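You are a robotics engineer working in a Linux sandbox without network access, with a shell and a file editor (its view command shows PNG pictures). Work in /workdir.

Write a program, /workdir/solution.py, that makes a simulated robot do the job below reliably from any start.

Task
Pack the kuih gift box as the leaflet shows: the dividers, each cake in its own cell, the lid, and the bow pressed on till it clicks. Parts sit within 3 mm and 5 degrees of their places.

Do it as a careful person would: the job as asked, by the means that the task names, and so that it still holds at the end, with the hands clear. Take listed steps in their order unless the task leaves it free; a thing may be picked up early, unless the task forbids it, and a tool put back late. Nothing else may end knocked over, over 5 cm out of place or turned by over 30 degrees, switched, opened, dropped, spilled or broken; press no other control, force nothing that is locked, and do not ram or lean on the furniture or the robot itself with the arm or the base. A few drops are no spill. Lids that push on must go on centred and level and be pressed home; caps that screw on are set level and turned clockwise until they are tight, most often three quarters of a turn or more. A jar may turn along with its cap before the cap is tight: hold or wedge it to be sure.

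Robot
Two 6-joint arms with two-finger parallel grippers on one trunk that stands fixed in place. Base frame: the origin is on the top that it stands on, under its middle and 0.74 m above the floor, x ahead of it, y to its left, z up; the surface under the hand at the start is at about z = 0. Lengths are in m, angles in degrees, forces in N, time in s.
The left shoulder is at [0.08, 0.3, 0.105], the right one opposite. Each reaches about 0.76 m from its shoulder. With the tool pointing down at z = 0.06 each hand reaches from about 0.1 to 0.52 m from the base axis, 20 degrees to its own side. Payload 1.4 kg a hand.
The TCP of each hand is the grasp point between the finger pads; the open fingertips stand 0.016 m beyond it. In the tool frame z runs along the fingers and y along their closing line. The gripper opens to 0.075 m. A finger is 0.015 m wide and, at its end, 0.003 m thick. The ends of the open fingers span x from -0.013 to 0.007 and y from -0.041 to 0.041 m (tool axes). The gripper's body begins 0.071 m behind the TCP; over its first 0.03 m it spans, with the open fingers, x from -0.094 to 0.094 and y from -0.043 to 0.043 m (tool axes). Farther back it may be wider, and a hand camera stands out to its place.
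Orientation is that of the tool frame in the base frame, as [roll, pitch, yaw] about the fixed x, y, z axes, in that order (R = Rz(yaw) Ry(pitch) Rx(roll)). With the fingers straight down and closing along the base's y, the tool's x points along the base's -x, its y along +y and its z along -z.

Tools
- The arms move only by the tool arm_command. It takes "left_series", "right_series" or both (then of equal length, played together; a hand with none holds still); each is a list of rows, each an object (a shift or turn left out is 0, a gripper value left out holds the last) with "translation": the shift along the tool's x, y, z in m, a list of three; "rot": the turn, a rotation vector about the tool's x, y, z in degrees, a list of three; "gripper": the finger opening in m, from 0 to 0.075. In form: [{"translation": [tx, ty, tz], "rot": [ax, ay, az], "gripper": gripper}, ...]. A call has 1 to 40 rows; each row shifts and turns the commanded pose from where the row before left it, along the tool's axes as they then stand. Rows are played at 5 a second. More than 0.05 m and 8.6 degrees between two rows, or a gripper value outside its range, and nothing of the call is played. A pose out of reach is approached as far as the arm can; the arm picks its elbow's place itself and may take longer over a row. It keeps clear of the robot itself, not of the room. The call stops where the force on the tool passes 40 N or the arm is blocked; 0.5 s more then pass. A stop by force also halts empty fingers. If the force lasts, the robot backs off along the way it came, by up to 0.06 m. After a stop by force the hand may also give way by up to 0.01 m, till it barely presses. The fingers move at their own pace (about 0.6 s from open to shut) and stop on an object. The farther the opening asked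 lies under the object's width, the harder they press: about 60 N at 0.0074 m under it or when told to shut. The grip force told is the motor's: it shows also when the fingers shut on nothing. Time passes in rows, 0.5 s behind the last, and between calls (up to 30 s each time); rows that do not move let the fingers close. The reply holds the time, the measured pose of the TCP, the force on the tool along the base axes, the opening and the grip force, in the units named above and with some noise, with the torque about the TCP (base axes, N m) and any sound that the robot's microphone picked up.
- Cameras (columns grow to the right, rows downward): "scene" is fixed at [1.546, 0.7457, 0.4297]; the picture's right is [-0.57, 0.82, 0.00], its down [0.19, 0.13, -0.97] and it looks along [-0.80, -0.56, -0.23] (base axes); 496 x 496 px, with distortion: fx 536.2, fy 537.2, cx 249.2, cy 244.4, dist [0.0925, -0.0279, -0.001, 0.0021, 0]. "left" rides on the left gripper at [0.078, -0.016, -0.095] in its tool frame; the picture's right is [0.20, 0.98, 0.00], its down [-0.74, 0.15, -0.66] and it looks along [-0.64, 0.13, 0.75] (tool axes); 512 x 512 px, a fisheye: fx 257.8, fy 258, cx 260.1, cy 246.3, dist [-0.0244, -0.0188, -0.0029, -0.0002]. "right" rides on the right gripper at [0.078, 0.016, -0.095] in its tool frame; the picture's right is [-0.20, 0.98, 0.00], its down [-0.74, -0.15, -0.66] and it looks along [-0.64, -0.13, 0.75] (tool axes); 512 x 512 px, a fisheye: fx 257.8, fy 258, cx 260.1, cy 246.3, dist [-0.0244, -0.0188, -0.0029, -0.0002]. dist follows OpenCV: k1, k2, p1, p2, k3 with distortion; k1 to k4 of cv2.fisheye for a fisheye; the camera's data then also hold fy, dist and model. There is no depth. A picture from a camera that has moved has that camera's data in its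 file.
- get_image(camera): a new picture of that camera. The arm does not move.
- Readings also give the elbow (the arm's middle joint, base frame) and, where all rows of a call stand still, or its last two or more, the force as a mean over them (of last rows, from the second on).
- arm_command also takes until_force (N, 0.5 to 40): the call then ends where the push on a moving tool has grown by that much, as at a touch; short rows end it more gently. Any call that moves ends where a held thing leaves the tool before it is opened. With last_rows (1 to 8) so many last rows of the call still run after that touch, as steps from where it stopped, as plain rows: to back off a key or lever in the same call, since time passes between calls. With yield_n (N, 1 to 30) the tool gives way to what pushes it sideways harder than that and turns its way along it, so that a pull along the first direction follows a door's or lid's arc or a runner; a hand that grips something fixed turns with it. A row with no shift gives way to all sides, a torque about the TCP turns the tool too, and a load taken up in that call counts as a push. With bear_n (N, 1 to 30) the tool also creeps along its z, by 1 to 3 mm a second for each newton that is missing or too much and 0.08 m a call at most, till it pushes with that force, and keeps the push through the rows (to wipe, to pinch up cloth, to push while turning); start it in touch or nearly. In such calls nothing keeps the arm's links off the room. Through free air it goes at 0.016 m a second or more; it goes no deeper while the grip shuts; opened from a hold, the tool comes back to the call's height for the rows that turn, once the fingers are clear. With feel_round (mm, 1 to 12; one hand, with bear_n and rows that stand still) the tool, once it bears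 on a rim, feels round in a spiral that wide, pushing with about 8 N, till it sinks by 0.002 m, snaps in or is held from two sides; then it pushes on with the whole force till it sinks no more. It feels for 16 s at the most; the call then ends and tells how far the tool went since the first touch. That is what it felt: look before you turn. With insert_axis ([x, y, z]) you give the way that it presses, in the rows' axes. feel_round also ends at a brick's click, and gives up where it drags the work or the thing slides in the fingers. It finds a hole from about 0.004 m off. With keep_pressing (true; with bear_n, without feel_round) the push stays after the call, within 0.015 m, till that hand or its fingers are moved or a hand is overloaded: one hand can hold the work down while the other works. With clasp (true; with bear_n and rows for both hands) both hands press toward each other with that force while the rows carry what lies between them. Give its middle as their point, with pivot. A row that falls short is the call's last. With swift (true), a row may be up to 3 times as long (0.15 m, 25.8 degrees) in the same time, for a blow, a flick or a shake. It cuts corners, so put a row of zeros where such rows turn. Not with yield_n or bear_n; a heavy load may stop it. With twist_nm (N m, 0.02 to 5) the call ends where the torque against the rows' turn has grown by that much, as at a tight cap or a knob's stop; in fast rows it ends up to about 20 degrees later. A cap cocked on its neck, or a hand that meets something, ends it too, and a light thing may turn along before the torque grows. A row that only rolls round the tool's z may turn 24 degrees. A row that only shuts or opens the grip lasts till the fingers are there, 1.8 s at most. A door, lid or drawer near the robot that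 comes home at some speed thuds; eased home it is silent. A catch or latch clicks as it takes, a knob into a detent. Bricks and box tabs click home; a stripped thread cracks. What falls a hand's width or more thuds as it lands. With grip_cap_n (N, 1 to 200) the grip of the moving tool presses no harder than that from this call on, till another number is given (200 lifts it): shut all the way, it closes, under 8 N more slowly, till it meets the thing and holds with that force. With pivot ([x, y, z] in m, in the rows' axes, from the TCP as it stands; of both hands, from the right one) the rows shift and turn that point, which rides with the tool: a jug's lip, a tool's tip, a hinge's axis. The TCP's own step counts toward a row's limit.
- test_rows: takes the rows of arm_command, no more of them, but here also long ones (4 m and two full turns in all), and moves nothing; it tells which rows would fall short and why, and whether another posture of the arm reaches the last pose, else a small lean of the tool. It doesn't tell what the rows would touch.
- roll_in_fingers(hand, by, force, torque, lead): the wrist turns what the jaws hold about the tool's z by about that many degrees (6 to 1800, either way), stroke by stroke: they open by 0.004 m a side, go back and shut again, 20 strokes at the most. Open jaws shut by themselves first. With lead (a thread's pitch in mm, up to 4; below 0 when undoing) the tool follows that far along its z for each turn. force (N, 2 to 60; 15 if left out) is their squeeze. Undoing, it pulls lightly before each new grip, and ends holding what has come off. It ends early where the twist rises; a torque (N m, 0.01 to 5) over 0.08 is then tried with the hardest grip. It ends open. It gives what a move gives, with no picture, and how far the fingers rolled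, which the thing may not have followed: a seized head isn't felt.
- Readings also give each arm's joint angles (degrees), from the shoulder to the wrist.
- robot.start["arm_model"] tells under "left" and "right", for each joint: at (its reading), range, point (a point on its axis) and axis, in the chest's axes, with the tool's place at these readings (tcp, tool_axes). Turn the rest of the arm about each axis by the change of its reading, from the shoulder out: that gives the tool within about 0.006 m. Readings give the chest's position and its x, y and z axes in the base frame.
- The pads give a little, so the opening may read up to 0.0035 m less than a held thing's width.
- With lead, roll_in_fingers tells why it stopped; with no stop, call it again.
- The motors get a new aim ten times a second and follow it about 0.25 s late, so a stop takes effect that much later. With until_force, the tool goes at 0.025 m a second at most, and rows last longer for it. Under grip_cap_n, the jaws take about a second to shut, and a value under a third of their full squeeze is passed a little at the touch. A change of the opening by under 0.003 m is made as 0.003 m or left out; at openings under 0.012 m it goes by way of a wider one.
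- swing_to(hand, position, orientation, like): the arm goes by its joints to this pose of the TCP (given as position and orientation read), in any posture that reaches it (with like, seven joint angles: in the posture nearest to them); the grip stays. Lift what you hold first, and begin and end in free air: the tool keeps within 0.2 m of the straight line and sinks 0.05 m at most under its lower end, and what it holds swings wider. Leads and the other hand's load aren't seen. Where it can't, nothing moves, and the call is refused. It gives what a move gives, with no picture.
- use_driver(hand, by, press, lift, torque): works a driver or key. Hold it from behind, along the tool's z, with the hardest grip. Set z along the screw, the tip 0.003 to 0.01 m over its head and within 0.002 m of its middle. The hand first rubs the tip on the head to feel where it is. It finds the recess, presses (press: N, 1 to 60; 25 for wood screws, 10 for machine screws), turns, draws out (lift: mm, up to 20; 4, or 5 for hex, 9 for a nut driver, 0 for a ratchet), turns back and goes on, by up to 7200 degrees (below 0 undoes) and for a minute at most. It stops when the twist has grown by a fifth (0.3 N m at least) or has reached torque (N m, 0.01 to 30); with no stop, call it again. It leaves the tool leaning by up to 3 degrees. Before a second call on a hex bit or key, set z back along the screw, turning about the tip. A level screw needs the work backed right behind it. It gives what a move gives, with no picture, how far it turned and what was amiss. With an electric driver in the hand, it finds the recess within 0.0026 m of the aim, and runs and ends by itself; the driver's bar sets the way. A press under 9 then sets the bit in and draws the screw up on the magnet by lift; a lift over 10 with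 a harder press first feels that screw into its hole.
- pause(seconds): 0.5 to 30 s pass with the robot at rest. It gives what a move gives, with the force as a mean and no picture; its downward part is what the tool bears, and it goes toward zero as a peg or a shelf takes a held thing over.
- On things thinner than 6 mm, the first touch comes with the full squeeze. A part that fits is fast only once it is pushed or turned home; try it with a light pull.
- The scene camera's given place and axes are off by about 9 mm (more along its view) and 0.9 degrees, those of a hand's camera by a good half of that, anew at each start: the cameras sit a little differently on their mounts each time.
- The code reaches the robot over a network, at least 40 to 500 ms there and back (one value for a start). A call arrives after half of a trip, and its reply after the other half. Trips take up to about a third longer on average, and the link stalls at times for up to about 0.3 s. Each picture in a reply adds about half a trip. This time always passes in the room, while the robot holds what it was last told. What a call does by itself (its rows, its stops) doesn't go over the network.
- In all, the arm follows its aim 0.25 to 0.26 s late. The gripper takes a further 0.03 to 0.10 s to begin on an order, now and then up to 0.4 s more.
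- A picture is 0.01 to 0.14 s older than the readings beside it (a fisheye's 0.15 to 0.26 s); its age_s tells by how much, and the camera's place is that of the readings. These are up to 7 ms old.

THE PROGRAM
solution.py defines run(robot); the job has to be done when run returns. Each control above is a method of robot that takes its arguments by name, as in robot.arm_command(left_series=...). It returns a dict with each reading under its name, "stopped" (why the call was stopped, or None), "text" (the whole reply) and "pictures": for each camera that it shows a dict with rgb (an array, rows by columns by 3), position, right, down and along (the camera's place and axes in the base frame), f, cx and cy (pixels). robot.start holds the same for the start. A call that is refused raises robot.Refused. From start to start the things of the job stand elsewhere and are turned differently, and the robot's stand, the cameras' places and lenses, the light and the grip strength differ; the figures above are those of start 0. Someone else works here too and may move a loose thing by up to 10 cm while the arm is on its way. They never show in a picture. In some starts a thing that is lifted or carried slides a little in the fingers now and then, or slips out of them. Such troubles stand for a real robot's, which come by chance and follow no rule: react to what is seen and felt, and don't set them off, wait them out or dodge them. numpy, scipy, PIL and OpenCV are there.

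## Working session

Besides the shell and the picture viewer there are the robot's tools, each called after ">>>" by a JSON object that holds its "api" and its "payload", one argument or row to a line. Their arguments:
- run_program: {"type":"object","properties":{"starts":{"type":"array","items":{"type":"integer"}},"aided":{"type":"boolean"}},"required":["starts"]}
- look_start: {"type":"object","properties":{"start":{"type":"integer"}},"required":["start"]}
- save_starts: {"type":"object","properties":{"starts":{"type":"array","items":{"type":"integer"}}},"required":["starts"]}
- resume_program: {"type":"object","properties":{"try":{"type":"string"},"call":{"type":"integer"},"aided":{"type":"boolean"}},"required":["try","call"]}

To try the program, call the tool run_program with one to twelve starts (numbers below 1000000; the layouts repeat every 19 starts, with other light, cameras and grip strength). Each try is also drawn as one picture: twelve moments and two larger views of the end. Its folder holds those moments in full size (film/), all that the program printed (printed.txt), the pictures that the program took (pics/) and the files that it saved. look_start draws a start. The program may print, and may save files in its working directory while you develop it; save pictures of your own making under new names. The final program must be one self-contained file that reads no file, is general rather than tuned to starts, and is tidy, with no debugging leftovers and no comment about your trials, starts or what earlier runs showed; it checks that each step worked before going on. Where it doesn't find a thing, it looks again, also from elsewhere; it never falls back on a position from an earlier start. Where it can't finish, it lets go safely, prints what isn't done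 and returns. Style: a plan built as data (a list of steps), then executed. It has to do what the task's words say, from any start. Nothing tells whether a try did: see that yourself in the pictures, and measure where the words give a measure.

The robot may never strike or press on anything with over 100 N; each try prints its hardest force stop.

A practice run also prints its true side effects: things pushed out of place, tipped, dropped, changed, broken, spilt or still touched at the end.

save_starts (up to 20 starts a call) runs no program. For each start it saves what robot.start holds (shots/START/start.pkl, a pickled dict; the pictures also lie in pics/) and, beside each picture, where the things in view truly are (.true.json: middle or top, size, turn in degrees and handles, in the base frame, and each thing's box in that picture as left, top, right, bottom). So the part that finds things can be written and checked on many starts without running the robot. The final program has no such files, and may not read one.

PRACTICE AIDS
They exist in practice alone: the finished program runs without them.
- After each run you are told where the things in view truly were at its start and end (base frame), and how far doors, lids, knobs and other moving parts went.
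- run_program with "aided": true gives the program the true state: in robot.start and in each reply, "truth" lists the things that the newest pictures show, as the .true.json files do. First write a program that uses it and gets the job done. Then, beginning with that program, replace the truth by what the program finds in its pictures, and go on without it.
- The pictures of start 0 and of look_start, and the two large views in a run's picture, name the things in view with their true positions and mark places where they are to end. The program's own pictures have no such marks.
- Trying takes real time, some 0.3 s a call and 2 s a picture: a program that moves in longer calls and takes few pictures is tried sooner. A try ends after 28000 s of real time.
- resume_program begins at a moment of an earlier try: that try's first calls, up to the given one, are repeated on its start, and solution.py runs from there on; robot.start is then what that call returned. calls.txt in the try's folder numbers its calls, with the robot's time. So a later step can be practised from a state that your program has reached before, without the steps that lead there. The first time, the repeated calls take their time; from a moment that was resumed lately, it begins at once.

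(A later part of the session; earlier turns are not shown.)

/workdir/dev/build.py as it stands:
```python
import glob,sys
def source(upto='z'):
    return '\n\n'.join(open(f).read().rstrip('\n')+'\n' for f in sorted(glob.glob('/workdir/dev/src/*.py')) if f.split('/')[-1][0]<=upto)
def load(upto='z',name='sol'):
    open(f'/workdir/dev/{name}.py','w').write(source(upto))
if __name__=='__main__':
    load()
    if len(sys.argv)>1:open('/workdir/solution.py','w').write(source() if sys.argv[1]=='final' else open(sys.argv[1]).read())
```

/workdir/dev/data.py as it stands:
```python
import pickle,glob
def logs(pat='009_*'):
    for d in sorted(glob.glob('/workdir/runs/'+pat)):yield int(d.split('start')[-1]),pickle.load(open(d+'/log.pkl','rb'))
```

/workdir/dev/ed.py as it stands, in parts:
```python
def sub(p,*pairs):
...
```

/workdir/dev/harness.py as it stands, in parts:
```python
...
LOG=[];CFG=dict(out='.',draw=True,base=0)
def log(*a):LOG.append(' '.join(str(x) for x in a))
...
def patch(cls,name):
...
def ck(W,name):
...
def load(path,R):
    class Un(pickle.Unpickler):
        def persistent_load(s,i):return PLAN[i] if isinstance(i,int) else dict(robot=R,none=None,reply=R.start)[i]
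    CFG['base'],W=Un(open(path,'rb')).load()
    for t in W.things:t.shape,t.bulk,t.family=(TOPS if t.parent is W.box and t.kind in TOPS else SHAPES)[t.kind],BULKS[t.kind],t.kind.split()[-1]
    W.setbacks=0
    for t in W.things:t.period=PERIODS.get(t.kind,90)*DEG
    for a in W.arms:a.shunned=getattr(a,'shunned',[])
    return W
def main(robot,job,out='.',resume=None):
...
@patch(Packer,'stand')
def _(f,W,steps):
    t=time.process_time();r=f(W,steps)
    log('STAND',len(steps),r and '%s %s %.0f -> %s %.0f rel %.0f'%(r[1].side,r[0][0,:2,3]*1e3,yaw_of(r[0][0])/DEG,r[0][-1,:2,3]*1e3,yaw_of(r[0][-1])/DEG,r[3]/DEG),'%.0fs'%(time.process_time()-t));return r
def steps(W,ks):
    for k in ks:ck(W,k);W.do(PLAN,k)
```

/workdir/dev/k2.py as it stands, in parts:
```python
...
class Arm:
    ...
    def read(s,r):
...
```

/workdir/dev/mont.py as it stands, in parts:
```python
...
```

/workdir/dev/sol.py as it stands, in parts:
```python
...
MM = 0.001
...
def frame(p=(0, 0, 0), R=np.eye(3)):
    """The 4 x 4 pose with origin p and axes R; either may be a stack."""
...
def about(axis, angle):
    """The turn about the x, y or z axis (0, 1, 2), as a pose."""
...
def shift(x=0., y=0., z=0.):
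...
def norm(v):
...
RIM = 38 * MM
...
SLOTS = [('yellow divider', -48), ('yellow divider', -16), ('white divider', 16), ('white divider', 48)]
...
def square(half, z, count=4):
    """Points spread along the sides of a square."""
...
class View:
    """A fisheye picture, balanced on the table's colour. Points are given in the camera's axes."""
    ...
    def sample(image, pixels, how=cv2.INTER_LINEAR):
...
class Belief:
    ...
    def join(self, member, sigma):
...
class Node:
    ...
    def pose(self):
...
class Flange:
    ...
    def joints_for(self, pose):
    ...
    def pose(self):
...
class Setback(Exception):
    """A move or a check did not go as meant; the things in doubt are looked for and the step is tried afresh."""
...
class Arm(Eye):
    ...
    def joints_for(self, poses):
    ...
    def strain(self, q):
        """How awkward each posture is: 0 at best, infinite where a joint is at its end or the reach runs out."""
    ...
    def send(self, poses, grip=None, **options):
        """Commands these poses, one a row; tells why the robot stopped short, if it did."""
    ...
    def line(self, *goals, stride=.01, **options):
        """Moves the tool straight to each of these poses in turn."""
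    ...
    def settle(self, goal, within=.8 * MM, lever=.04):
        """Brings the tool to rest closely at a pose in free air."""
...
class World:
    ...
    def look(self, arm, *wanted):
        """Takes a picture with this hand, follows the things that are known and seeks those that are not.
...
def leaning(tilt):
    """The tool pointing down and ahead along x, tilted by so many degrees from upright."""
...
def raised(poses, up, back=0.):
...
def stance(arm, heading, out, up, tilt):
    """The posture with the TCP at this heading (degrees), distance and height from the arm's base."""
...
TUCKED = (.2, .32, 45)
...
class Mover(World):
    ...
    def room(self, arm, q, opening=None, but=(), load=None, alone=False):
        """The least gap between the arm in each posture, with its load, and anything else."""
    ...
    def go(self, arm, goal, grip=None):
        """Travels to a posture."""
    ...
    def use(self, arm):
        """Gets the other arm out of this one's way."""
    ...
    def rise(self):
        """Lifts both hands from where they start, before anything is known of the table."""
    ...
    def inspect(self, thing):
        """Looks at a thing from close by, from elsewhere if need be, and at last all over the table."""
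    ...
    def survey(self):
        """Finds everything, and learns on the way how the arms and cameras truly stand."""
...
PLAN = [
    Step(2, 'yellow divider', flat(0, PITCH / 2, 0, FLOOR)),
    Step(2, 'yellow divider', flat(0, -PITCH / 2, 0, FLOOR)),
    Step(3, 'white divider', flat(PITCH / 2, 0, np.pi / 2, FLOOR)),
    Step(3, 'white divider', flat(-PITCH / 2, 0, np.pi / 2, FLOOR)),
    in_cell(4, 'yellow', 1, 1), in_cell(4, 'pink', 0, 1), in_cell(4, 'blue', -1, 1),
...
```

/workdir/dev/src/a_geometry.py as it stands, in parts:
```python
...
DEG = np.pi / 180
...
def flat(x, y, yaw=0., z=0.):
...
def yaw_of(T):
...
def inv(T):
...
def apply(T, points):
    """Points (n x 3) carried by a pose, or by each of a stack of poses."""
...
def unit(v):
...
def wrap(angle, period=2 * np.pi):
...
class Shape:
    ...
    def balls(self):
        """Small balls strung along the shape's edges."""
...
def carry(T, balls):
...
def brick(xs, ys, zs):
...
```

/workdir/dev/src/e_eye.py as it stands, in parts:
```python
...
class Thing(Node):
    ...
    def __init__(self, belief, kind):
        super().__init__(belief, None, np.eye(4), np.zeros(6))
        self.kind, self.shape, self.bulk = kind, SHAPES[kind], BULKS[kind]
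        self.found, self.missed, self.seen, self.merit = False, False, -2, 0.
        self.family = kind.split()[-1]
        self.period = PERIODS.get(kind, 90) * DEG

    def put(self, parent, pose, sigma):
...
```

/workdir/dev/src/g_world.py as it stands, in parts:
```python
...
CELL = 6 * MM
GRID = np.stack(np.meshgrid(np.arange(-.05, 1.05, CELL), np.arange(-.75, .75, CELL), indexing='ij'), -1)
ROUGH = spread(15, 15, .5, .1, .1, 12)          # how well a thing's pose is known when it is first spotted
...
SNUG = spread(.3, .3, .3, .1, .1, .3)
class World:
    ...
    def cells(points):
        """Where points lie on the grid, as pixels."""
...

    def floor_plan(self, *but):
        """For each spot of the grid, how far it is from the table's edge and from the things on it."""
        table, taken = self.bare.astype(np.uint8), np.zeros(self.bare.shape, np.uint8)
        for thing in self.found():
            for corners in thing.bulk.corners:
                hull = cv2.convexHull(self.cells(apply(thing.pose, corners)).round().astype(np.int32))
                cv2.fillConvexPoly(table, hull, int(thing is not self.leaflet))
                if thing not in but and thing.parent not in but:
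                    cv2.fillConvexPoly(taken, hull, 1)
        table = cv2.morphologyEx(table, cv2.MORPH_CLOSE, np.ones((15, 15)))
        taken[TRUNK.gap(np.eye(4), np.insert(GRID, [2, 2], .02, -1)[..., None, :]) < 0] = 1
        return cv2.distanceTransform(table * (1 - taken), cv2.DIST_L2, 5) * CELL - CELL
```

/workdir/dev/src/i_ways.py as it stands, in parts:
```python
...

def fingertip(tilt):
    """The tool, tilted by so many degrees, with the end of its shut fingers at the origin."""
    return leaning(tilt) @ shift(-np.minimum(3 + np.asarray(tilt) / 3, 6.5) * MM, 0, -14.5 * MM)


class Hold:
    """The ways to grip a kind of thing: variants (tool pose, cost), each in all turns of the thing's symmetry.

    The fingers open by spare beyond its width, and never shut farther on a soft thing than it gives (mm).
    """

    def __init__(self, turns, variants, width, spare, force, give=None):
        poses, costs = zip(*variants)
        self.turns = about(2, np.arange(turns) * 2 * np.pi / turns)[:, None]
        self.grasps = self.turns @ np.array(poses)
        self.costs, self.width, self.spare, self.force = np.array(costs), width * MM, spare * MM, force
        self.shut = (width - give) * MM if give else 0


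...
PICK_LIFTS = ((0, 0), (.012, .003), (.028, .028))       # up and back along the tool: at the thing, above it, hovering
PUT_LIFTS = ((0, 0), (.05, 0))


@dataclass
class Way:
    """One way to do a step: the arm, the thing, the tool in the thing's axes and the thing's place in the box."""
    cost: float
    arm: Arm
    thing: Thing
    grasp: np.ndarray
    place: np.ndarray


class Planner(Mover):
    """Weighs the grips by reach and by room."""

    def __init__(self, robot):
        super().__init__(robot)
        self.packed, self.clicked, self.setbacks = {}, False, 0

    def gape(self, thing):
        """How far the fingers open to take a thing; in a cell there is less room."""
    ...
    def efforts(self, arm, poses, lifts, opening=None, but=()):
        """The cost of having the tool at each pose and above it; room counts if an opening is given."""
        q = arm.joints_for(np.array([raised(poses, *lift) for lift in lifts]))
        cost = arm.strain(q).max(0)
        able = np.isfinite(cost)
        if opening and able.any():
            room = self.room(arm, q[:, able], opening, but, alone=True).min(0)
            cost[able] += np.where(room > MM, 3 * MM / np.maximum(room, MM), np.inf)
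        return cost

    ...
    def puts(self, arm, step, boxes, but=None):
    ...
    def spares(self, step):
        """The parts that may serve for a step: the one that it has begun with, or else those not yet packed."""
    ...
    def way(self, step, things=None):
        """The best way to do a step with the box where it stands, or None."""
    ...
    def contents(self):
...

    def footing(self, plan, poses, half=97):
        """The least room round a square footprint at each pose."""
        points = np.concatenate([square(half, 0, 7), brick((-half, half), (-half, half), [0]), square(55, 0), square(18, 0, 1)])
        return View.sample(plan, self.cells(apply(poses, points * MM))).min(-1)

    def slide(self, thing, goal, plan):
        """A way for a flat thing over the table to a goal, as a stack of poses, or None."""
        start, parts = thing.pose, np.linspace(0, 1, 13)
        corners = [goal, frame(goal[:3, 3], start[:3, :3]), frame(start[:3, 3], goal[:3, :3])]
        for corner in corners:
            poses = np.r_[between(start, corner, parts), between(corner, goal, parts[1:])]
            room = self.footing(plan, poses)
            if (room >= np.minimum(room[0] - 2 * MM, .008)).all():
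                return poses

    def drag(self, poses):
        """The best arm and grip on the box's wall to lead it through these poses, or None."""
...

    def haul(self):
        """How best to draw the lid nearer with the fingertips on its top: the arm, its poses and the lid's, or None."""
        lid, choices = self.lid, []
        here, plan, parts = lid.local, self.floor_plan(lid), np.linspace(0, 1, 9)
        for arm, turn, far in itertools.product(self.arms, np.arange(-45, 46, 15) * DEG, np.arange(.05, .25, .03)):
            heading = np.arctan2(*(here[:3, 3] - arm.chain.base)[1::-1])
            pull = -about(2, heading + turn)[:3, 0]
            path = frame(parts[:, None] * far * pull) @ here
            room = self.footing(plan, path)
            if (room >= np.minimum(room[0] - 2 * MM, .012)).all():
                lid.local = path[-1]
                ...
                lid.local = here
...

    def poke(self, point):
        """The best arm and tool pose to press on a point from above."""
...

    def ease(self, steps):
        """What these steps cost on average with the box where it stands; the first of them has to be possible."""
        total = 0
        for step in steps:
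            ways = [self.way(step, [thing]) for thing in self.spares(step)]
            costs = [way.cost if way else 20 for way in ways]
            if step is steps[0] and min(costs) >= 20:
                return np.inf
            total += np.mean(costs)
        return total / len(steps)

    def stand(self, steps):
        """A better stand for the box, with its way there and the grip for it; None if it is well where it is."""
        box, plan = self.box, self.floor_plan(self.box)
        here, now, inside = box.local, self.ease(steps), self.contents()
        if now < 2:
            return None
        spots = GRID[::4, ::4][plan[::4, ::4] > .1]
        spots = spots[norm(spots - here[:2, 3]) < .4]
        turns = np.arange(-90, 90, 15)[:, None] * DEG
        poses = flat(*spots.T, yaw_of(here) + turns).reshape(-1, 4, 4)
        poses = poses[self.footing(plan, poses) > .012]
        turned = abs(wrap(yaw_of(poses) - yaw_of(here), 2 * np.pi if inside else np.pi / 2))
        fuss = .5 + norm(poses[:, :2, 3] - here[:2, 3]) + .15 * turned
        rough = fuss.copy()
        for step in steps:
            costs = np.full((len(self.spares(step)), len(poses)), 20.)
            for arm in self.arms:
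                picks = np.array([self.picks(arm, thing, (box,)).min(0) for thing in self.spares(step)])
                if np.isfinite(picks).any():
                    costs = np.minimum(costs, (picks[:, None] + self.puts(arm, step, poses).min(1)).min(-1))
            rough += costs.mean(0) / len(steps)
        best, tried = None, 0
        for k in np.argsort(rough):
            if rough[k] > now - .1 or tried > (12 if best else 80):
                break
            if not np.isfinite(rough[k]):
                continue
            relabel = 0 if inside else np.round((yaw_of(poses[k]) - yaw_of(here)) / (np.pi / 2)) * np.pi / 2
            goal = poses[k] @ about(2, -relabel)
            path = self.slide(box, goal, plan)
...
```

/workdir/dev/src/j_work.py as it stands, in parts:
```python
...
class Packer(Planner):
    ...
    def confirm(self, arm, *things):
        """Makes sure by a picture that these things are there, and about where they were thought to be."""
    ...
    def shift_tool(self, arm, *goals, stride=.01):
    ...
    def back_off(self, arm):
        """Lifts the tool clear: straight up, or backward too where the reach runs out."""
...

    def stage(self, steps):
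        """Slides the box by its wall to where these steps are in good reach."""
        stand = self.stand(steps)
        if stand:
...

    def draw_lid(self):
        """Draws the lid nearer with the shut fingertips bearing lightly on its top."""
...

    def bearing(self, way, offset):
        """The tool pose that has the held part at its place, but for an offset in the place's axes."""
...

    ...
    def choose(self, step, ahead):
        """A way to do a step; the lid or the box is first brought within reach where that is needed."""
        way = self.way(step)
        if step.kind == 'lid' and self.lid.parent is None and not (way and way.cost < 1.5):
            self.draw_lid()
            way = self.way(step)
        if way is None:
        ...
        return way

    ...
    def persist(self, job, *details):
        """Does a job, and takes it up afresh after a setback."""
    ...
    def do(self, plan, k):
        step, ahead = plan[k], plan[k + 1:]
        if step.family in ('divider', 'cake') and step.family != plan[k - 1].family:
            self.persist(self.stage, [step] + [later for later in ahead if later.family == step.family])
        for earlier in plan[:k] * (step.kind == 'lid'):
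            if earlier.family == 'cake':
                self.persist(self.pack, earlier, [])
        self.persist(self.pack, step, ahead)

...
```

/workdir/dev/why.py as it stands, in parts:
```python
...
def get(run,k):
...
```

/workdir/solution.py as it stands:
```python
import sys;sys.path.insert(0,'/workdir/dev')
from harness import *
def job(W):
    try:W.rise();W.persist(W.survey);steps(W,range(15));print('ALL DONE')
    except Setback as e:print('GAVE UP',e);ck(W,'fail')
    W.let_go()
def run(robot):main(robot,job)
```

View /workdir/dev/v.png

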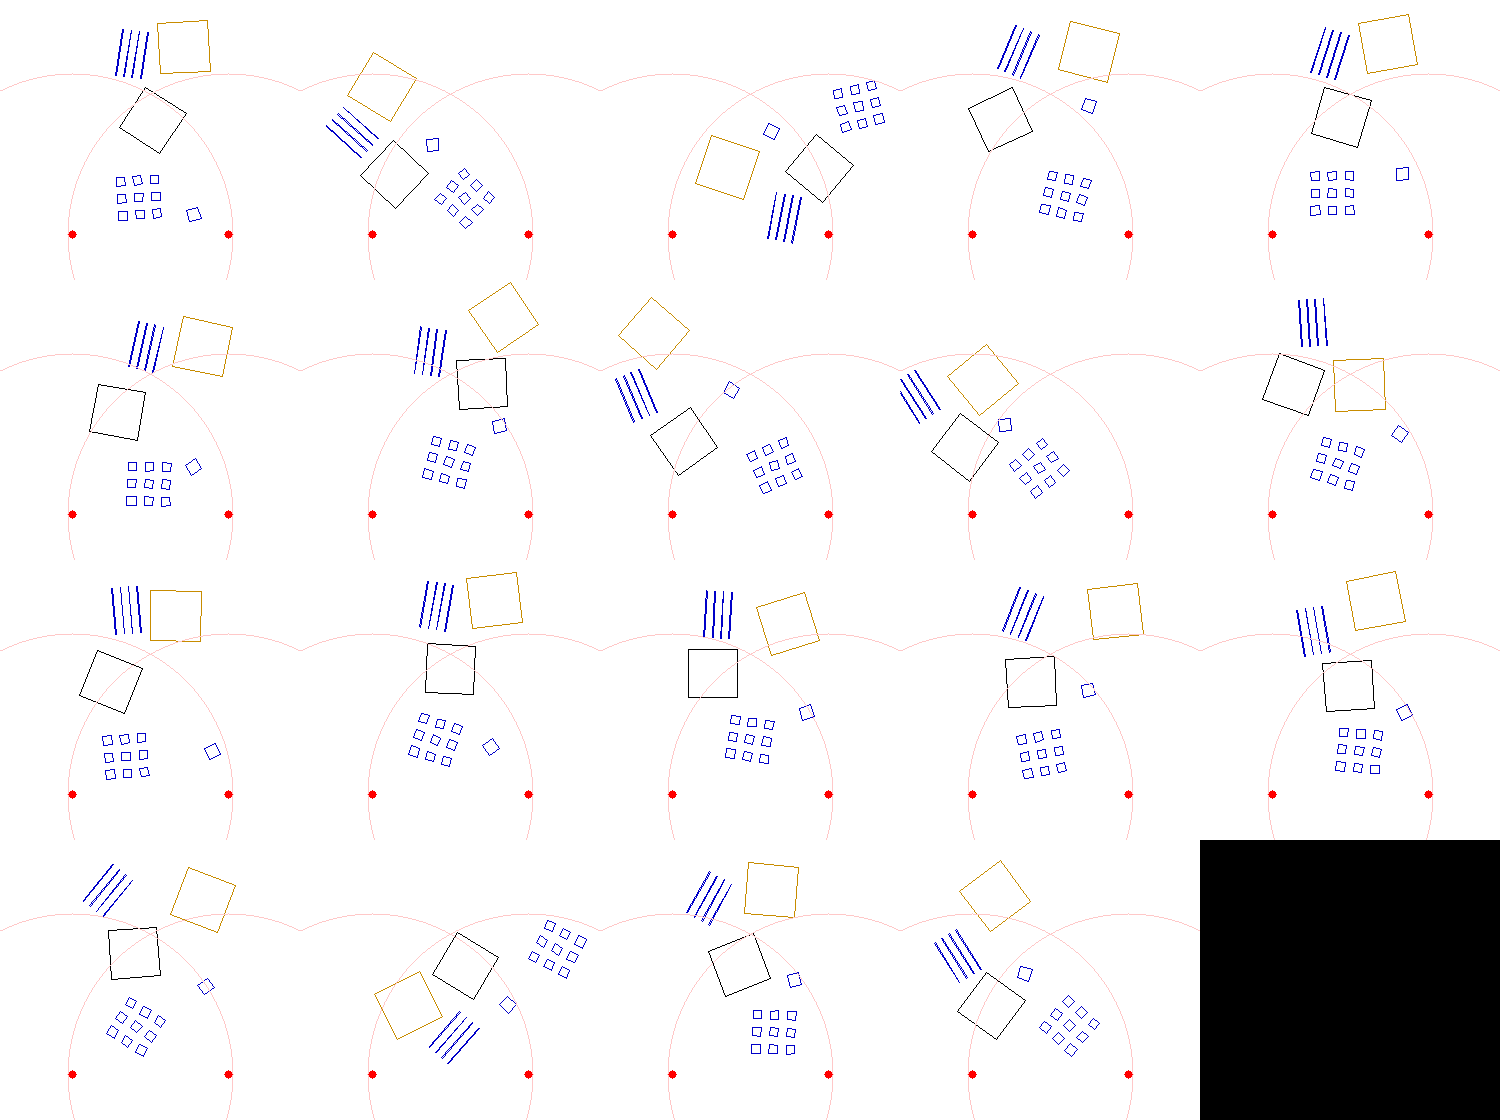

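```bash
cd /workdir/dev; cat > xh.py <<'E'
import sys;sys.path.insert(0,'/workdir/dev')
from harness import *
def side(tilt,roll,o):return leaning(tilt)@about(2,roll*np.pi/2)@shift(-3*MM,roll*(o/2+2.7*MM),-14*MM)
def tr(arm,*names):
    return ' '.join('%s %s %.0f'%(t['name'][:6],np.array(t['centre'])*1e3,t['yaw']) for t in arm.reply.get('truth',[]) if any(n in t['name'] for n in names))
def job(W):
    W.rise();W.survey();ck(W,0)
    for thing,arm in((W.things[7],W.arms[0]),(W.lid,W.arms[1])):
        c=thing.pose[:3,3];u=thing.pose[:3,0]
        if thing is W.lid:u=np.r_[(c-arm.chain.base)[:2],0];u/=norm(u)
        u=u*np.sign(u@(c-arm.chain.base))
        spot=c-u*(.066 if thing is not W.lid else .075)+[0,0,.022 if thing is not W.lid else .016]
        h=np.arctan2(*(spot-arm.chain.base)[1::-1]);o=.04;best=None
        for tilt in range(50,76,3):
          for roll in(1,-1):
            P=frame(spot)@about(2,h)@side(tilt,roll,o);q=arm.joints_for(P)
            st=arm.strain(q);rm=W.room(arm,q,o,(thing,))
            log(tilt,roll,st,rm)
            if rm>.002 and(best is None or st+.003/rm<best[0]):best=(st+.003/rm,P,tilt,roll)
        print(thing.kind,norm((spot-arm.chain.base)[:2]),best and best[::2])
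        if not best:continue
        P=best[1]
        W.go(W.use(arm),arm.joints_for(raised(P,.03,.02)),grip=o);W.look(arm,thing);print(tr(arm,'divider','lid'))
        arm.line(raised(P,.008),free=True);W.look(arm,thing)
        arm.line(raised(P,-.010),stride=.004);print('F',arm.force,(arm.pose-P)[:3,3]*1e3)
        arm.line(frame(-u*.045)@raised(P,-.010),stride=.006);print('F',arm.force,(arm.pose-P)[:3,3]*1e3)
        W.look(arm,thing)
        arm.line(raised(arm.pose,.035));W.look(arm,thing);arm.send(arm.aim[None]);print(tr(arm,'divider','lid'),'rack',W.rack.pose[:2,3]*1e3)
def run(robot):main(robot,job)
E
python3 - <<'E'
import sys;sys.path.insert(0,'/workdir/dev')
from sol import *
for roll in(1,-1):
    P=leaning(65)@about(2,roll*np.pi/2);print(roll,P[2,:3].round(2))
E
python3 build.py xh.py
```

```text
1 [-0.    0.91 -0.42]
-1 [-0.   -0.91 -0.42]
```

>>> {"api": "run_program", "payload": {
  "starts": [11],
  "aided": true
}}

```text
start 11: the program ran to its end; ended at 98 s after 47 calls; force stops 0; side effects: none; picture: runs/054_start11/film.png
truly, at the start (base frame, m): gift box middle [0.541, -0.002, 0.019], turned -93.0 degrees; yellow divider middle [0.792, 0.099, 0.017], turned 170.0 degrees; yellow divider middle [0.787, 0.067, 0.017], turned 170.0 degrees; white divider middle [0.782, 0.036, 0.017], turned 170.0 degrees; white divider middle [0.776, 0.004, 0.017], turned 170.0 degrees; yellow tapioca cake middle [0.268, 0.056, 0.018], turned 158.0 degrees; pink layer cake middle [0.351, 0.1, 0.018], turned 165.0 degrees; blue rice cake middle [0.205, 0.075, 0.018], turned 161.0 degrees; green rice cake middle [0.331, 0.036, 0.018], turned 168.0 degrees; red bean cake middle [0.225, 0.138, 0.017], turned 164.0 degrees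; green rice cake middle [0.312, -0.027, 0.018], turned 160.0 degrees; blue rice cake middle [0.186, 0.012, 0.018], turned 167.0 degrees; pink layer cake middle [0.288, 0.119, 0.018], turned 163.0 degrees; yellow tapioca cake middle [0.249, -0.007, 0.018], turned 159.0 degrees; clear lid middle [0.807, -0.17, 0.016], turned -173.0 degrees; ribbon bow middle [0.242, -0.157, 0.018], turned -56.0 degrees
truly, at the end (base frame, m): gift box middle [0.541, -0.002, 0.019], turned -93.0 degrees; yellow divider middle [0.781, 0.101, 0.021], turned 171.0 degrees; yellow divider middle [0.787, 0.067, 0.017], turned 170.0 degrees; white divider middle [0.782, 0.036, 0.017], turned 170.0 degrees; white divider middle [0.776, 0.004, 0.017], turned 170.0 degrees; yellow tapioca cake middle [0.268, 0.056, 0.018], turned 158.0 degrees; pink layer cake middle [0.351, 0.1, 0.018], turned 165.0 degrees; blue rice cake middle [0.205, 0.075, 0.018], turned 161.0 degrees; green rice cake middle [0.331, 0.036, 0.018], turned 168.0 degrees; red bean cake middle [0.225, 0.138, 0.017], turned 164.0 degrees; green rice cake middle [0.312, -0.027, 0.018], turned 160.0 degrees; blue rice cake middle [0.186, 0.012, 0.018], turned 167.0 degrees; pink layer cake middle [0.288, 0.119, 0.018], turned 163.0 degrees; yellow tapioca cake middle [0.249, -0.007, 0.018], turned 159.0 degrees; clear lid middle [0.77, -0.174, 0.016], turned -174.0 degrees; ribbon bow middle [0.242, -0.157, 0.018], turned -56.0 degrees
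yellow divider 0.7000083639272116 (np.float64(0.2806745368851596), 71)
yellow [792.  99.  17.] 170 yellow [787.  67.  17.] 170 white  [782.  36.  17.] 170 white  [776.   4.  17.] 170 clear  [ 807. -170.   16.] -173
F [-1.5  0.9  0.5] [ 2.7 -0.6 -0. ]
F [ 3.  -1.2 -0.4] [-42.7   7.6 -11.2]
yellow [781. 101.  21.] 171 yellow [787.  67.  17.] 170 white  [782.  36.  17.] 170 white  [776.   4.  17.] 170 clear  [ 807. -170.   16.] -173 rack [788.1  50.6]
lid 0.687446271522573 (np.float64(0.2704499847080336), 62)
yellow [781. 101.  21.] 171 yellow [787.  67.  17.] 170 white  [782.  36.  17.] 170 white  [776.   4.  17.] 170 clear  [ 807. -170.   16.] -173
F [-2.7  0.4  1.3] [3.4 0.6 0.3]
F [ 6.2  1.6 -0.2] [-38.8  -4.2   1.1]
yellow [781. 101.  21.] 171 yellow [787.  67.  17.] 170 white  [782.  36.  17.] 170 white  [776.   4.  17.] 170 clear  [ 770. -174.   16.] -174 rack [787.8  50.3]
real 73s cpu 9s looks 18 calls 47
```

```bash
cd /workdir/dev; sed -n 1,22p src/a_geometry.py; grep -n "class Shape" -A62 src/a_geometry.py; cat off.py
```

```text
import functools
import itertools
from dataclasses import dataclass

import cv2
import numpy as np
from scipy.sparse.csgraph import dijkstra
from scipy.spatial import ConvexHull
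from scipy.spatial.transform import Rotation

DEBUG = False
MM = 0.001
DEG = np.pi / 180


# ---------------------------------------------------------------- rigid motions

def frame(p=(0, 0, 0), R=np.eye(3)):
    """The 4 x 4 pose with origin p and axes R; either may be a stack."""
    p, R = np.asarray(p, float), np.asarray(R, float)
    T = np.zeros(np.broadcast_shapes(p.shape[:-1], R.shape[:-2]) + (4, 4))
    T[..., :3, :3], T[..., :3, 3], T[..., 3, 3] = R, p, 1
105:class Shape:
106-    """A union of convex solids, each given as (stuff, corners in mm[, whether its outline is used])."""
107-
108-    def __init__(self, solids):
109-        self.solids = solids
110-        self.stuff = np.array([STUFF.index(solid[0]) for solid in solids])
111-        self.corners = [np.array(solid[1], float) * MM for solid in solids]
112-        planes, edges, owners = [], [], []
113-        for k, (solid, V) in enumerate(zip(solids, self.corners)):
114-            hull = ConvexHull(V)
115-            planes.append(np.unique(hull.equations.round(6) + 0., axis=0))
116-            for i, (triangle, neighbours) in enumerate(zip(hull.simplices, hull.neighbors)):
117-                for corner, j in enumerate(neighbours):
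118-                    a, b = hull.equations[[i, j], :3]
119-                    if j > i and a @ b < .9999:
120-                        edges.append([*V[np.delete(triangle, corner)], a, b])
121-                        owners.append(k)
122-        self.planes = np.array([np.resize(p, (max(map(len, planes)), 4)) for p in planes])
123-        self.edges, self.owners = np.array(edges), np.array(owners)
124-        self.traced = np.array([len(solid) < 3 or solid[2] for solid in solids])
125-        every = np.concatenate(self.corners)
126-        self.low, self.high = every.min(0), every.max(0)
127-        self.middle, self.radius = (self.low + self.high) / 2, norm(self.high - self.low) / 2
128-
129-    def hit(self, eye, rays):
130-        """How far along each ray the shape begins (inf if it is missed), and the stuff met there."""
131-        far, stuff = np.full(len(rays), np.inf), np.zeros(len(rays), int)
132-        near = norm(np.cross(self.middle - eye, unit(rays))) < self.radius
133-        if near.any():
134-            slope = np.tensordot(rays[near], self.planes[..., :3], (1, 2))
135-            t = -(self.planes @ np.r_[eye, 1]) / np.where(slope == 0, 1e-12, slope)
136-            enter, leave = np.where(slope < 0, t, 0).max(-1), np.where(slope >= 0, t, np.inf).min(-1)
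137-            enter = np.where((enter < leave) & (enter > 0), enter, np.inf)
138-            far[near], stuff[near] = enter.min(1), self.stuff[enter.argmin(1)]
139-        return far, stuff
140-
141-    def gap(self, pose, balls):
142-        """The least room between the shape and each set of balls (x, y, z, radius), never overstated."""
143-        local = (balls[..., :3] - pose[:3, 3]) @ pose[:3, :3]
144-        far = norm(np.maximum(abs(local - self.middle) - (self.high - self.low) / 2, 0))
145-        near = far < balls[..., 3] + .03
146-        if near.any():
147-            sides = (np.tensordot(local[near], self.planes[..., :3], (1, 2)) + self.planes[..., 3]).max(-1).min(-1)
148-            far[near] = np.where(far[near] > 0, np.maximum(far[near], sides), sides)
149-        return (far - balls[..., 3]).min(-1)
150-
151-    def squeezed(self, axis, scale):
152-        """The shape as it is when it has given way along an axis."""
153-        squeeze = np.eye(3) + (scale - 1) * np.outer(axis, axis)
154-        return Shape([(stuff, np.array(corners) @ squeeze, *rest) for stuff, corners, *rest in self.solids])
155-
156-    @functools.cached_property
157-    def balls(self):
158-        """Small balls strung along the shape's edges."""
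159-        points = np.concatenate([np.linspace(a, b, int(norm(b - a) / .015) + 2) for a, b in self.edges[:, :2]])
160-        points = points[np.unique((points / .008).round(), axis=0, return_index=True)[1]]
161-        return np.insert(points, 3, MM, 1)
162-
163-
164-def carry(T, balls):
165-    centres = apply(T, balls[:, :3])
166-    return np.concatenate([centres, np.broadcast_to(balls[:, 3:], centres.shape[:-1] + (1,))], -1)
167-
import sys,pickle,json,glob,time; sys.path.insert(0,'/workdir/dev')
from sol import *
from data import logs
from mont import mont
np.set_printoptions(precision=2,suppress=True,linewidth=200)
KIND={'gift box':'box','yellow divider':'yellow divider','white divider':'white divider','yellow tapioca cake':'yellow cake','pink layer cake':'pink cake','blue rice cake':'blue cake','green rice cake':'green cake','red bean cake':'red cake','clear lid':'lid','ribbon bow':'bow'}
def tpose(t):return flat(*t['centre'][:2],t['yaw']*DEG,t['foot_top_z'][0])
def truths(L):
    T=[]
    for x in L:
        for t in x['truth']:
            if not any(u['name']==t['name'] and norm(np.subtract(u['centre'],t['centre']))<.01 for u in T):T.append(t)
    return T
def start_of(s):
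    return pickle.load(open(f'/workdir/shots/{s%19}/start.pkl','rb'))
def mk(B,k,p,sig):
    t=Thing(B,k);t.put(None,p,sig);t.found=True;return t
def setup(s,L,sig=spread(.35,.35,.2,.1,.1,.35)):
    B=Belief();st=start_of(s);E={h:Eye(B,h,st) for h in('left','right')};T=truths(L)
    th=[mk(B,KIND[t['name']],tpose(t),sig) for t in T]
    D=[t for t in th if 'divider' in t.kind];c=np.mean([d.pose[:3,3] for d in D],0);th.append(mk(B,"rack",flat(*c[:2],yaw_of(D[0].pose)),sig))
    C=[t for t in th if 'cake' in t.kind][:9];c=np.mean([d.pose[:3,3] for d in C],0);th.append(mk(B,"tray",flat(*c[:2],np.angle(sum(np.exp(1j*yaw_of(d.pose)) for d in C))),spread(2,2,.2,.1,.1,2)))
    return B,E,th
def paint(view,ms,scale=2,gamma=.8,rot=True):
    im=cv2.resize((255*np.clip(view.image[...,::-1]/255.,0,1)**gamma).astype(np.uint8),None,fx=scale,fy=scale,interpolation=cv2.INTER_CUBIC)
    for m,pose in ms:
        if not hasattr(m,'outline'):continue
        for p,r,w in zip(view.project(apply(pose,m.outline.points)),m.miss,m.trust):
            cv2.circle(im,tuple(int(a) for a in np.round(((p+.5)*scale-.5)*16)),14,(255,255,0) if abs(r)<1.2 and w>.3 else (0,0,255),-1,cv2.LINE_AA,4)
    return im[::-1,::-1].copy() if rot else im
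def replay(s,L,each=None):
    B,E,th=setup(s,L);out=[]
    for i,x in enumerate(L):
        e=E[x['hand']];e.moved(e.chain.joints(x['T']));e.opening=x['w'];t0=time.time();e.take(x['pic'],True);ms=[]
        order=sorted(th,key=lambda t:(t.kind!='box',-t.shape.radius/norm(t.pose[:3,3]-e.camera.pose[:3,3])))
        for t in order:
            m=e.match(t,t.shape,[u for u in th if u is not t],NUDGE/3);pose=inv(e.camera.pose)@t.pose@twist(m.offset);m.surprise=-1
            m.ok=m.share>.55 and m.length>60 and t.kind not in('tray','rack')
            m.scene=e.scene([u for u in th if u is not t])
            if m.ok:e.accept(t,m,slack=NUDGE)
            ms.append((t,m,pose))
        out.append(dict(s=s,i=i,tag=x['tag'],view=e.view,ms=ms,fingers=e.fingers,fpose=inv(e.camera.local),dt=time.time()-t0,w=x['w']))
    return B,E,th,out
if __name__=='__main__':
    for s,L in logs():
        if s!=int(sys.argv[1]):continue
        B,E,th,out=replay(s,L)
        for o in out:print(o['i'],o['tag'],'%.1fs f%.2f'%(o['dt'],o['fingers'].share),' '.join('%s%s:%d/%d'%(t.kind[0],t.kind.split()[-1][:2],m.share*100,m.surprise) for t,m,p in o['ms'] if m.length>0))
        for e in E.values():print(e.flange.errors/DEG,untwist(frame(-e.chain.base)@e.flange.base.pose)/spread(1,1,1,1,1,1))
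        mont([paint(o['view'],[(m,p) for t,m,p in o['ms']]+[(o['fingers'],o['fpose'])])[250:] for o in [out[int(k)] for k in sys.argv[2:]]],'/workdir/dev/v.png',2,.9)
```

```bash
cd /workdir/dev; cp -r src /tmp/src_053; cat > /tmp/p.py <<'E'
import sys;sys.path.insert(0,'/workdir/dev')
from ed import sub
def cut(f,a,b,new):
    s=open(f).read();i=s.index(a);j=s.index(b,i) if b else len(s);open(f,'w').write(s[:i]+new+s[j:])
sub('src/a_geometry.py','import functools\n','import contextlib\nimport functools\n')
f='src/i_ways.py'
cut(f,'def fingertip(','class Hold:','''def fingertip(tilt, roll=0):
    """The tool, tilted by so many degrees, with a fingertip at the origin: shut, or splayed and rolled onto its side."""
    if roll:
        return leaning(tilt) @ about(2, roll * np.pi / 2) @ shift(-3 * MM, roll * (SPLAY / 2 + 2.7 * MM), -14 * MM)
    return leaning(tilt) @ shift(-np.minimum(3 + np.asarray(tilt) / 3, 6.5) * MM, 0, -14.5 * MM)


@contextlib.contextmanager
def supposing(thing, pose):
    """Lets a thing on the table stand elsewhere for the length of a thought."""
    local, thing.local = thing.local, pose
    try:
        yield
    finally:
        thing.local = local


''')
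sub(f,'''PUT_LIFTS = ((0, 0), (.05, 0))
''','''PUT_LIFTS = ((0, 0), (.05, 0))
SPLAY = 50 * MM
# Where a fingertip may bear on a flat thing to slide it, and half the sides of its footprint (mm).
BEARINGS = dict(lid=square(80, 16, 2), rack=brick((-69, 69), (-60, -32, 0, 32), [6]))
FOOTPRINTS = dict(box=(97, 97), lid=(97, 97), rack=(90, 63))
''','''class Planner(Mover):''','''@dataclass
class Haul:
    """One way to slide a flat thing under a fingertip: the fingers' opening, the thing's poses and the tool's."""
    cost: float
    arm: Arm
    thing: Thing
    opening: float
    path: np.ndarray
    poses: np.ndarray

    def sweep(self):
        """Balls that fill the room that it takes."""
        hand = self.arm.balls(self.arm.joints_for(np.r_[self.poses, raised(self.poses, *PICK_LIFTS[-1])]), self.opening)
        return np.concatenate([*hand, *carry(self.path, self.thing.bulk.balls)])


class Planner(Mover):''',
"if opening and able.any():","if opening is not None and able.any():",
"room = self.footing(plan, poses)\n","room = self.footing(plan, thing, poses)\n")
cut(f,'    def footing(','    def slide(','''    def footing(self, plan, thing, poses):
        """The least room round a flat thing at each pose."""
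        points = np.array(brick(*np.linspace(-1, 1, 13) * np.c_[list(FOOTPRINTS[thing.kind])], [0]))
        return View.sample(plan, self.cells(apply(poses, points * MM))).min(-1)

''')
cut(f,'    def haul(','    def poke(','''    def beyond(self, points, reach):
        """How far past a reach the worst pair of points lies; of each pair the one nearer to an arm counts."""
        gaps = np.min([norm((points - arm.chain.base)[..., :2]) for arm in self.arms], 0)
        return np.maximum(gaps.reshape(*gaps.shape[:-1], -1, 2).min(-1).max(-1) - reach, 0)

    def haul(self, thing, lack, *but):
        """The best stroke to slide a flat thing to where it lacks least, or None; things in but are no obstacle."""
        plan, here, best = self.floor_plan(thing, *but), thing.pose, None
        turns, lengths = np.array([0, -15, 15, 180, 165, 195]), np.arange(0, .2, .01)
        tilts, yaws = np.arange(30, 73, 6), np.arange(-30, 31, 10)[:, None]
        for spot in apply(here, np.array(BEARINGS[thing.kind]) * MM):
            pulls = about(2, turns * DEG)[:, :3, :3] @ unit((spot - here[:3, 3]) * [1, 1, 0])
            paths = frame(pulls[:, None] * lengths[:, None]) @ here
            room = np.minimum.accumulate(self.footing(plan, thing, paths), 1)
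            costs = np.where(room >= min(room[0, 0] - 2 * MM, .012), lack(paths) + .05 * lengths, np.inf)
            costs += .003 * (turns[:, None] % 180 != 0)
            turn, far = np.unravel_index(costs.argmin(), costs.shape)
            path = paths[turn, :far + 1]
            for arm, roll in itertools.product(self.arms, (-1, 0, 1)) if far > 1 else ():
                heading, opening = np.arctan2(*(spot - arm.chain.base)[1::-1]), SPLAY * abs(roll)
                hands = (frame(spot) @ about(2, heading + yaws * DEG) @ fingertip(tilts, roll)).reshape(-1, 4, 4)
                poses = (path @ inv(here))[:, None] @ hands
                efforts = self.efforts(arm, poses[[0, far // 2, far]], PICK_LIFTS, opening, (thing, *but)).max(0)
                efforts += np.resize(tilts, len(hands)) / 300
                cost = costs[turn, far] + .01 * efforts.min()
                if efforts.min() < 1.8 and cost < (best.cost if best else lack(here)):
                    best = Haul(cost, arm, thing, opening, path, poses[:, efforts.argmin()])
        return best

''')
cut(f,'    def ease(',None,'''    def ease(self, steps):
        """What these steps cost on average with the box where it stands; it weighs most that the first can be done."""
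        costs = [[way.cost if way else 20 for way in (self.way(step, [thing]) for thing in self.spares(step))] for step in steps]
        return np.mean([np.mean(each) for each in costs]) + 40 * (min(costs[0]) >= 20)

    def guess_ease(self, steps, poses):
        """The same for the box at each of many poses, going by the reach alone."""
        total = np.zeros(len(poses))
        for step in steps:
            costs = np.full((len(self.spares(step)), len(poses)), 20.)
            for arm in self.arms:
                picks = np.array([self.picks(arm, thing, (self.box,)).min(0) for thing in self.spares(step)])
                if np.isfinite(picks).any():
                    costs = np.minimum(costs, (picks[:, None] + self.puts(arm, step, poses).min(1)).min(-1))
            total += costs.mean(0) / len(steps)
        return total

    def stand(self, steps, haul=None):
        """A better stand for the box, clear of a haul, with its way there and the grip for it; None if it may stay."""
        box, here, inside = self.box, self.box.local, self.contents()
        now = np.inf if haul else self.ease(steps)
        if now < 2:
            return None
        hauled = (haul.thing, haul.path[-1]) if haul else (self.tray, self.tray.local)
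        plan, free = self.floor_plan(box), self.floor_plan(box, balls=haul.sweep() if haul else ())
        spots = GRID[::4, ::4][free[::4, ::4] > .1]
        spots = spots[norm(spots - here[:2, 3]) < .4]
        poses = flat(*spots.T, yaw_of(here) + np.arange(-90, 90, 15)[:, None] * DEG).reshape(-1, 4, 4)
        poses = poses[self.footing(free, box, poses) > .012]
        turned = abs(wrap(yaw_of(poses) - yaw_of(here), 2 * np.pi if inside else np.pi / 2))
        fuss = .5 + norm(poses[:, :2, 3] - here[:2, 3]) + .15 * turned
        with supposing(*hauled):
            rough = fuss + self.guess_ease(steps, poses)
        best, tried = None, 0
        for k in np.argsort(rough):
            if tried > (12 if best else 80):
                break
            if not rough[k] < now - .1:
                continue
            relabel = 0 if inside else np.round((yaw_of(poses[k]) - yaw_of(here)) / (np.pi / 2)) * np.pi / 2
            goal = poses[k] @ about(2, -relabel)
            path = self.slide(box, goal, plan)
            if path is None:
                continue
            tried += 1
            rough[(norm(poses[:, :2, 3] - goal[:2, 3]) < .03) & (abs(wrap(yaw_of(poses) - yaw_of(poses[k]))) < .3)] = np.inf
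            with supposing(*hauled), supposing(box, poses[k]):
                cost = self.ease(steps) + fuss[k]
            grip = cost < now and self.drag(path)
            if grip:
                now, best = cost, (path, *grip, relabel)
        return best
''')
sub('src/g_world.py','''    def floor_plan(self, *but):
        """For each spot of the grid, how far it is from the table's edge and from the things on it."""''','''    def floor_plan(self, *but, balls=()):
        """For each spot of the grid, how far it is from the table's edge, the things on it and these balls."""''',
'''        table = cv2.morphologyEx(''','''        for ball in balls:
            if ball[2] - ball[3] < RIM + 8 * MM:
                cv2.circle(taken, self.cells(ball).round().astype(int).tolist(), round(ball[3] / CELL), 1, -1)
        table = cv2.morphologyEx(''')
f='src/j_work.py'
sub(f,'''    def stage(self, steps):
        """Slides the box by its wall to where these steps are in good reach."""
        stand = self.stand(steps)''','''    def stage(self, steps, haul=None):
        """Slides the box by its wall to where these steps are in good reach, and out of the way of a haul."""
        stand = self.stand(steps, haul)''',
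'''        if step.kind == 'lid' and self.lid.parent is None and not (way and way.cost < 1.5):
            self.draw_lid()
''','''        if step.kind == 'lid' and self.lid.parent is None and not (way and way.cost < 1.5):
            self.draw_lid([step])
''','''        if step.family in ('divider', 'cake') and step.family != plan[k - 1].family:
            self.persist(self.stage, [step] + [later for later in ahead if later.family == step.family])
''','''        if step.family in ('divider', 'cake') and step.family != plan[k - 1].family:
            alike = [step] + [later for later in ahead if later.family == step.family]
            for chore in [self.draw_rack] if step.family == 'divider' else [self.return_rack, self.draw_lid]:
                self.persist(chore, alike)
            self.persist(self.stage, alike)
''')
cut(f,'    def draw_lid(','    def bearing(','''    def stroke(self, haul):
        """Slides a flat thing along with a fingertip that bears lightly on it."""
        arm, thing = self.use(haul.arm), haul.thing
        grasp, moves = inv(haul.path[0]) @ haul.poses[0], haul.path @ inv(haul.path[0])
        self.go(arm, arm.joints_for(raised(thing.pose @ grasp, *PICK_LIFTS[-1])), grip=haul.opening)
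        self.confirm(arm, thing)
        self.shift_tool(arm, raised(thing.pose @ grasp, *PICK_LIFTS[1]))
        self.confirm(arm, thing)
        start = thing.pose
        arm.settle(raised(start @ grasp, 6 * MM), MM)
        self.shift_tool(arm, raised(start @ grasp, -10 * MM), stride=.004)
        if abs(arm.pose - start @ grasp)[2, 3] > 4.5 * MM:
            raise Setback(f'the fingertip has missed the {thing.kind}', thing)
        thing.home = start if thing.home is None else thing.home
        touch = arm.pose
        stopped = arm.line(*raised(moves @ start @ grasp, -10 * MM)[1:], stride=.007)
        thing.put(None, frame((arm.pose - touch)[:3, 3] * [1, 1, 0]) @ start, ROUGH / 2)
        if stopped:
            raise Setback('the hand was stopped', thing)
        self.back_off(arm)
        self.inspect(thing)

    def draw(self, thing, lack, steps):
        """Slides a flat thing, stroke by stroke, till it lacks next to nothing; the box makes way if need be."""
        for _ in range(4):
            if lack(thing.pose) < .02:
                return
            haul, unhindered = self.haul(thing, lack), self.haul(thing, lack, self.box)
            if unhindered and unhindered.cost < (haul.cost - .015 if haul else np.inf):
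                self.stage(steps, unhindered)
                haul = self.haul(thing, lack)
            if haul is None:
                return
            self.stroke(haul)

    def draw_rack(self, steps):
        wrists = np.array([(x, y, 0) for _, y in SLOTS for x in (-205, 205)]) * MM
        self.draw(self.rack, lambda poses: self.beyond(apply(poses, wrists), .472), steps)

    def draw_lid(self, steps):
        self.draw(self.lid, lambda poses: self.beyond(apply(poses, np.zeros((2, 3))), .6), steps)

    def return_rack(self, steps):
        def lack(poses):
            return np.maximum(norm((poses - self.rack.home)[..., :3, 3]) - .01, 0)

        if self.rack.home is not None:
            self.draw(self.rack, lack, steps)
            if lack(self.rack.pose) > .035:
                print('The rack could not be put back.')

''')
sub('src/e_eye.py',"        self.family = kind.split()[-1]\n","        self.family, self.home = kind.split()[-1], None\n")
sub('harness.py',"def _(f,W,steps):\n    t=time.process_time();r=f(W,steps)","def _(f,W,steps,*a):\n    t=time.process_time();r=f(W,steps,*a)",
"    W.setbacks=0\n","    W.setbacks=0\n    for t in W.things:t.home=getattr(t,'home',None);t.seen=t.seen or -2\n",
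"def steps(W,ks):","""@patch(Packer,'haul')
def _(f,W,thing,lack,*but):
    t=time.process_time();h=f(W,thing,lack,*but)
    log('HAUL',thing.kind,len(but),'lack %.0f'%(1e3*lack(thing.pose)),h and '%s o%.0f cost %.0f tilt %.0f at %s by %s left %.0f'%(h.arm.side,h.opening*1e3,h.cost*1e3,np.arccos(-h.poses[0,2,2])/DEG,(inv(h.path[0])@h.poses[0])[:2,3]*1e3,(h.path[-1]-h.path[0])[:2,3]*1e3,1e3*lack(h.path[-1])),'%.0fs'%(time.process_time()-t));return h
def steps(W,ks):""")
E
python3 /tmp/p.py
cat > xs.py <<'E'
import sys;sys.path.insert(0,'/workdir/dev')
from harness import *
def job(W):
    W.rise();W.persist(W.survey);ck(W,0)
def run(robot):main(robot,job)
E
python3 build.py xs.py
cat > dry.py <<'E'
"""dry planning from survey checkpoints: moves are supposed to work."""
from why import *
def dry(run,upto=15):
    W=get(run,0);LOG.clear();out=[]
    for a in W.arms:a.flange.q=stance(a,25*np.sign(a.chain.base[1]),*TUCKED)
    def stage(steps,haul=None):
        s=W.stand(steps,haul)
        if s:W.box.local=s[0][-1]@about(2,s[3]);out.append('BOX%s(%.0f,%.0f)'%(s[1].side[0],*W.box.pose[:2,3]*100))
        elif haul:out.append('NOBOX')
    def stroke(h):
        t=h.thing;t.home=t.pose if t.home is None else t.home;t.local=h.path[-1];out.append('%s%s%.0f/%.0f'%(t.kind.upper(),h.arm.side[0]+'s'*int(h.opening>0),norm((h.path[-1]-h.path[0])[:2,3])*100,np.arccos(-h.poses[0,2,2])/DEG))
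    def pack(step,ahead):
        if step in W.packed:return
        w=W.choose(step,ahead);W.packed[step]=w.thing;w.thing.put(W.box,W.box.pose@w.place,SNUG)
        out.append('%s%.0f:%.1f'%(w.arm.side[0],np.arccos(-w.grasp[2,2])/DEG,w.cost) if step.family!='cake' or w.cost>2.5 else '.')
    W.stage,W.stroke,W.pack=stage,stroke,pack;W.persist=lambda j,*a:j(*a);t0=time.time()
    try:
        for k in range(upto):W.do(PLAN,k)
    except Setback as e:out.append('FAIL %s'%e)
    print(run[4:],*out,'%.0fs'%(time.time()-t0),flush=True);return W
if __name__=='__main__':
    for r in sys.argv[1:]:dry(r)
E
python3 dry.py 054_start11 053_start9 053_start3 053_start0
```

```text
start11 RACKls13/60 BOXl(53,-3) l41:1.1 l41:1.3 l41:1.3 l46:1.7 RACKls12/60 LIDrs17/54 BOXl(48,26) . . . . . . . . . FAIL there is no way to take the lid to its place 13s
start9 BOXl(36,28) RACKls12/60 l41:1.4 l41:1.5 l41:1.3 l41:1.4 RACKls11/60 . . . . . . . . . l38:1.4 l35:1.2 5s
start3 BOXl(36,19) RACKl4/48 l46:1.5 l46:1.5 l41:1.3 l41:1.4 RACKl3/48 LIDrs6/54 BOXl(33,19) . . . . . . r35:3.0 . . FAIL there is no way to take the lid to its place 12s
start0 RACKls9/60 BOXr(45,-3) l41:1.2 l41:1.4 l41:1.3 l41:1.4 RACKl8/48 LIDrs2/66 BOXl(45,11) LIDrs3/60 . . . . . . l20:2.5 . . FAIL there is no way to take the lid to its place 16s
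```

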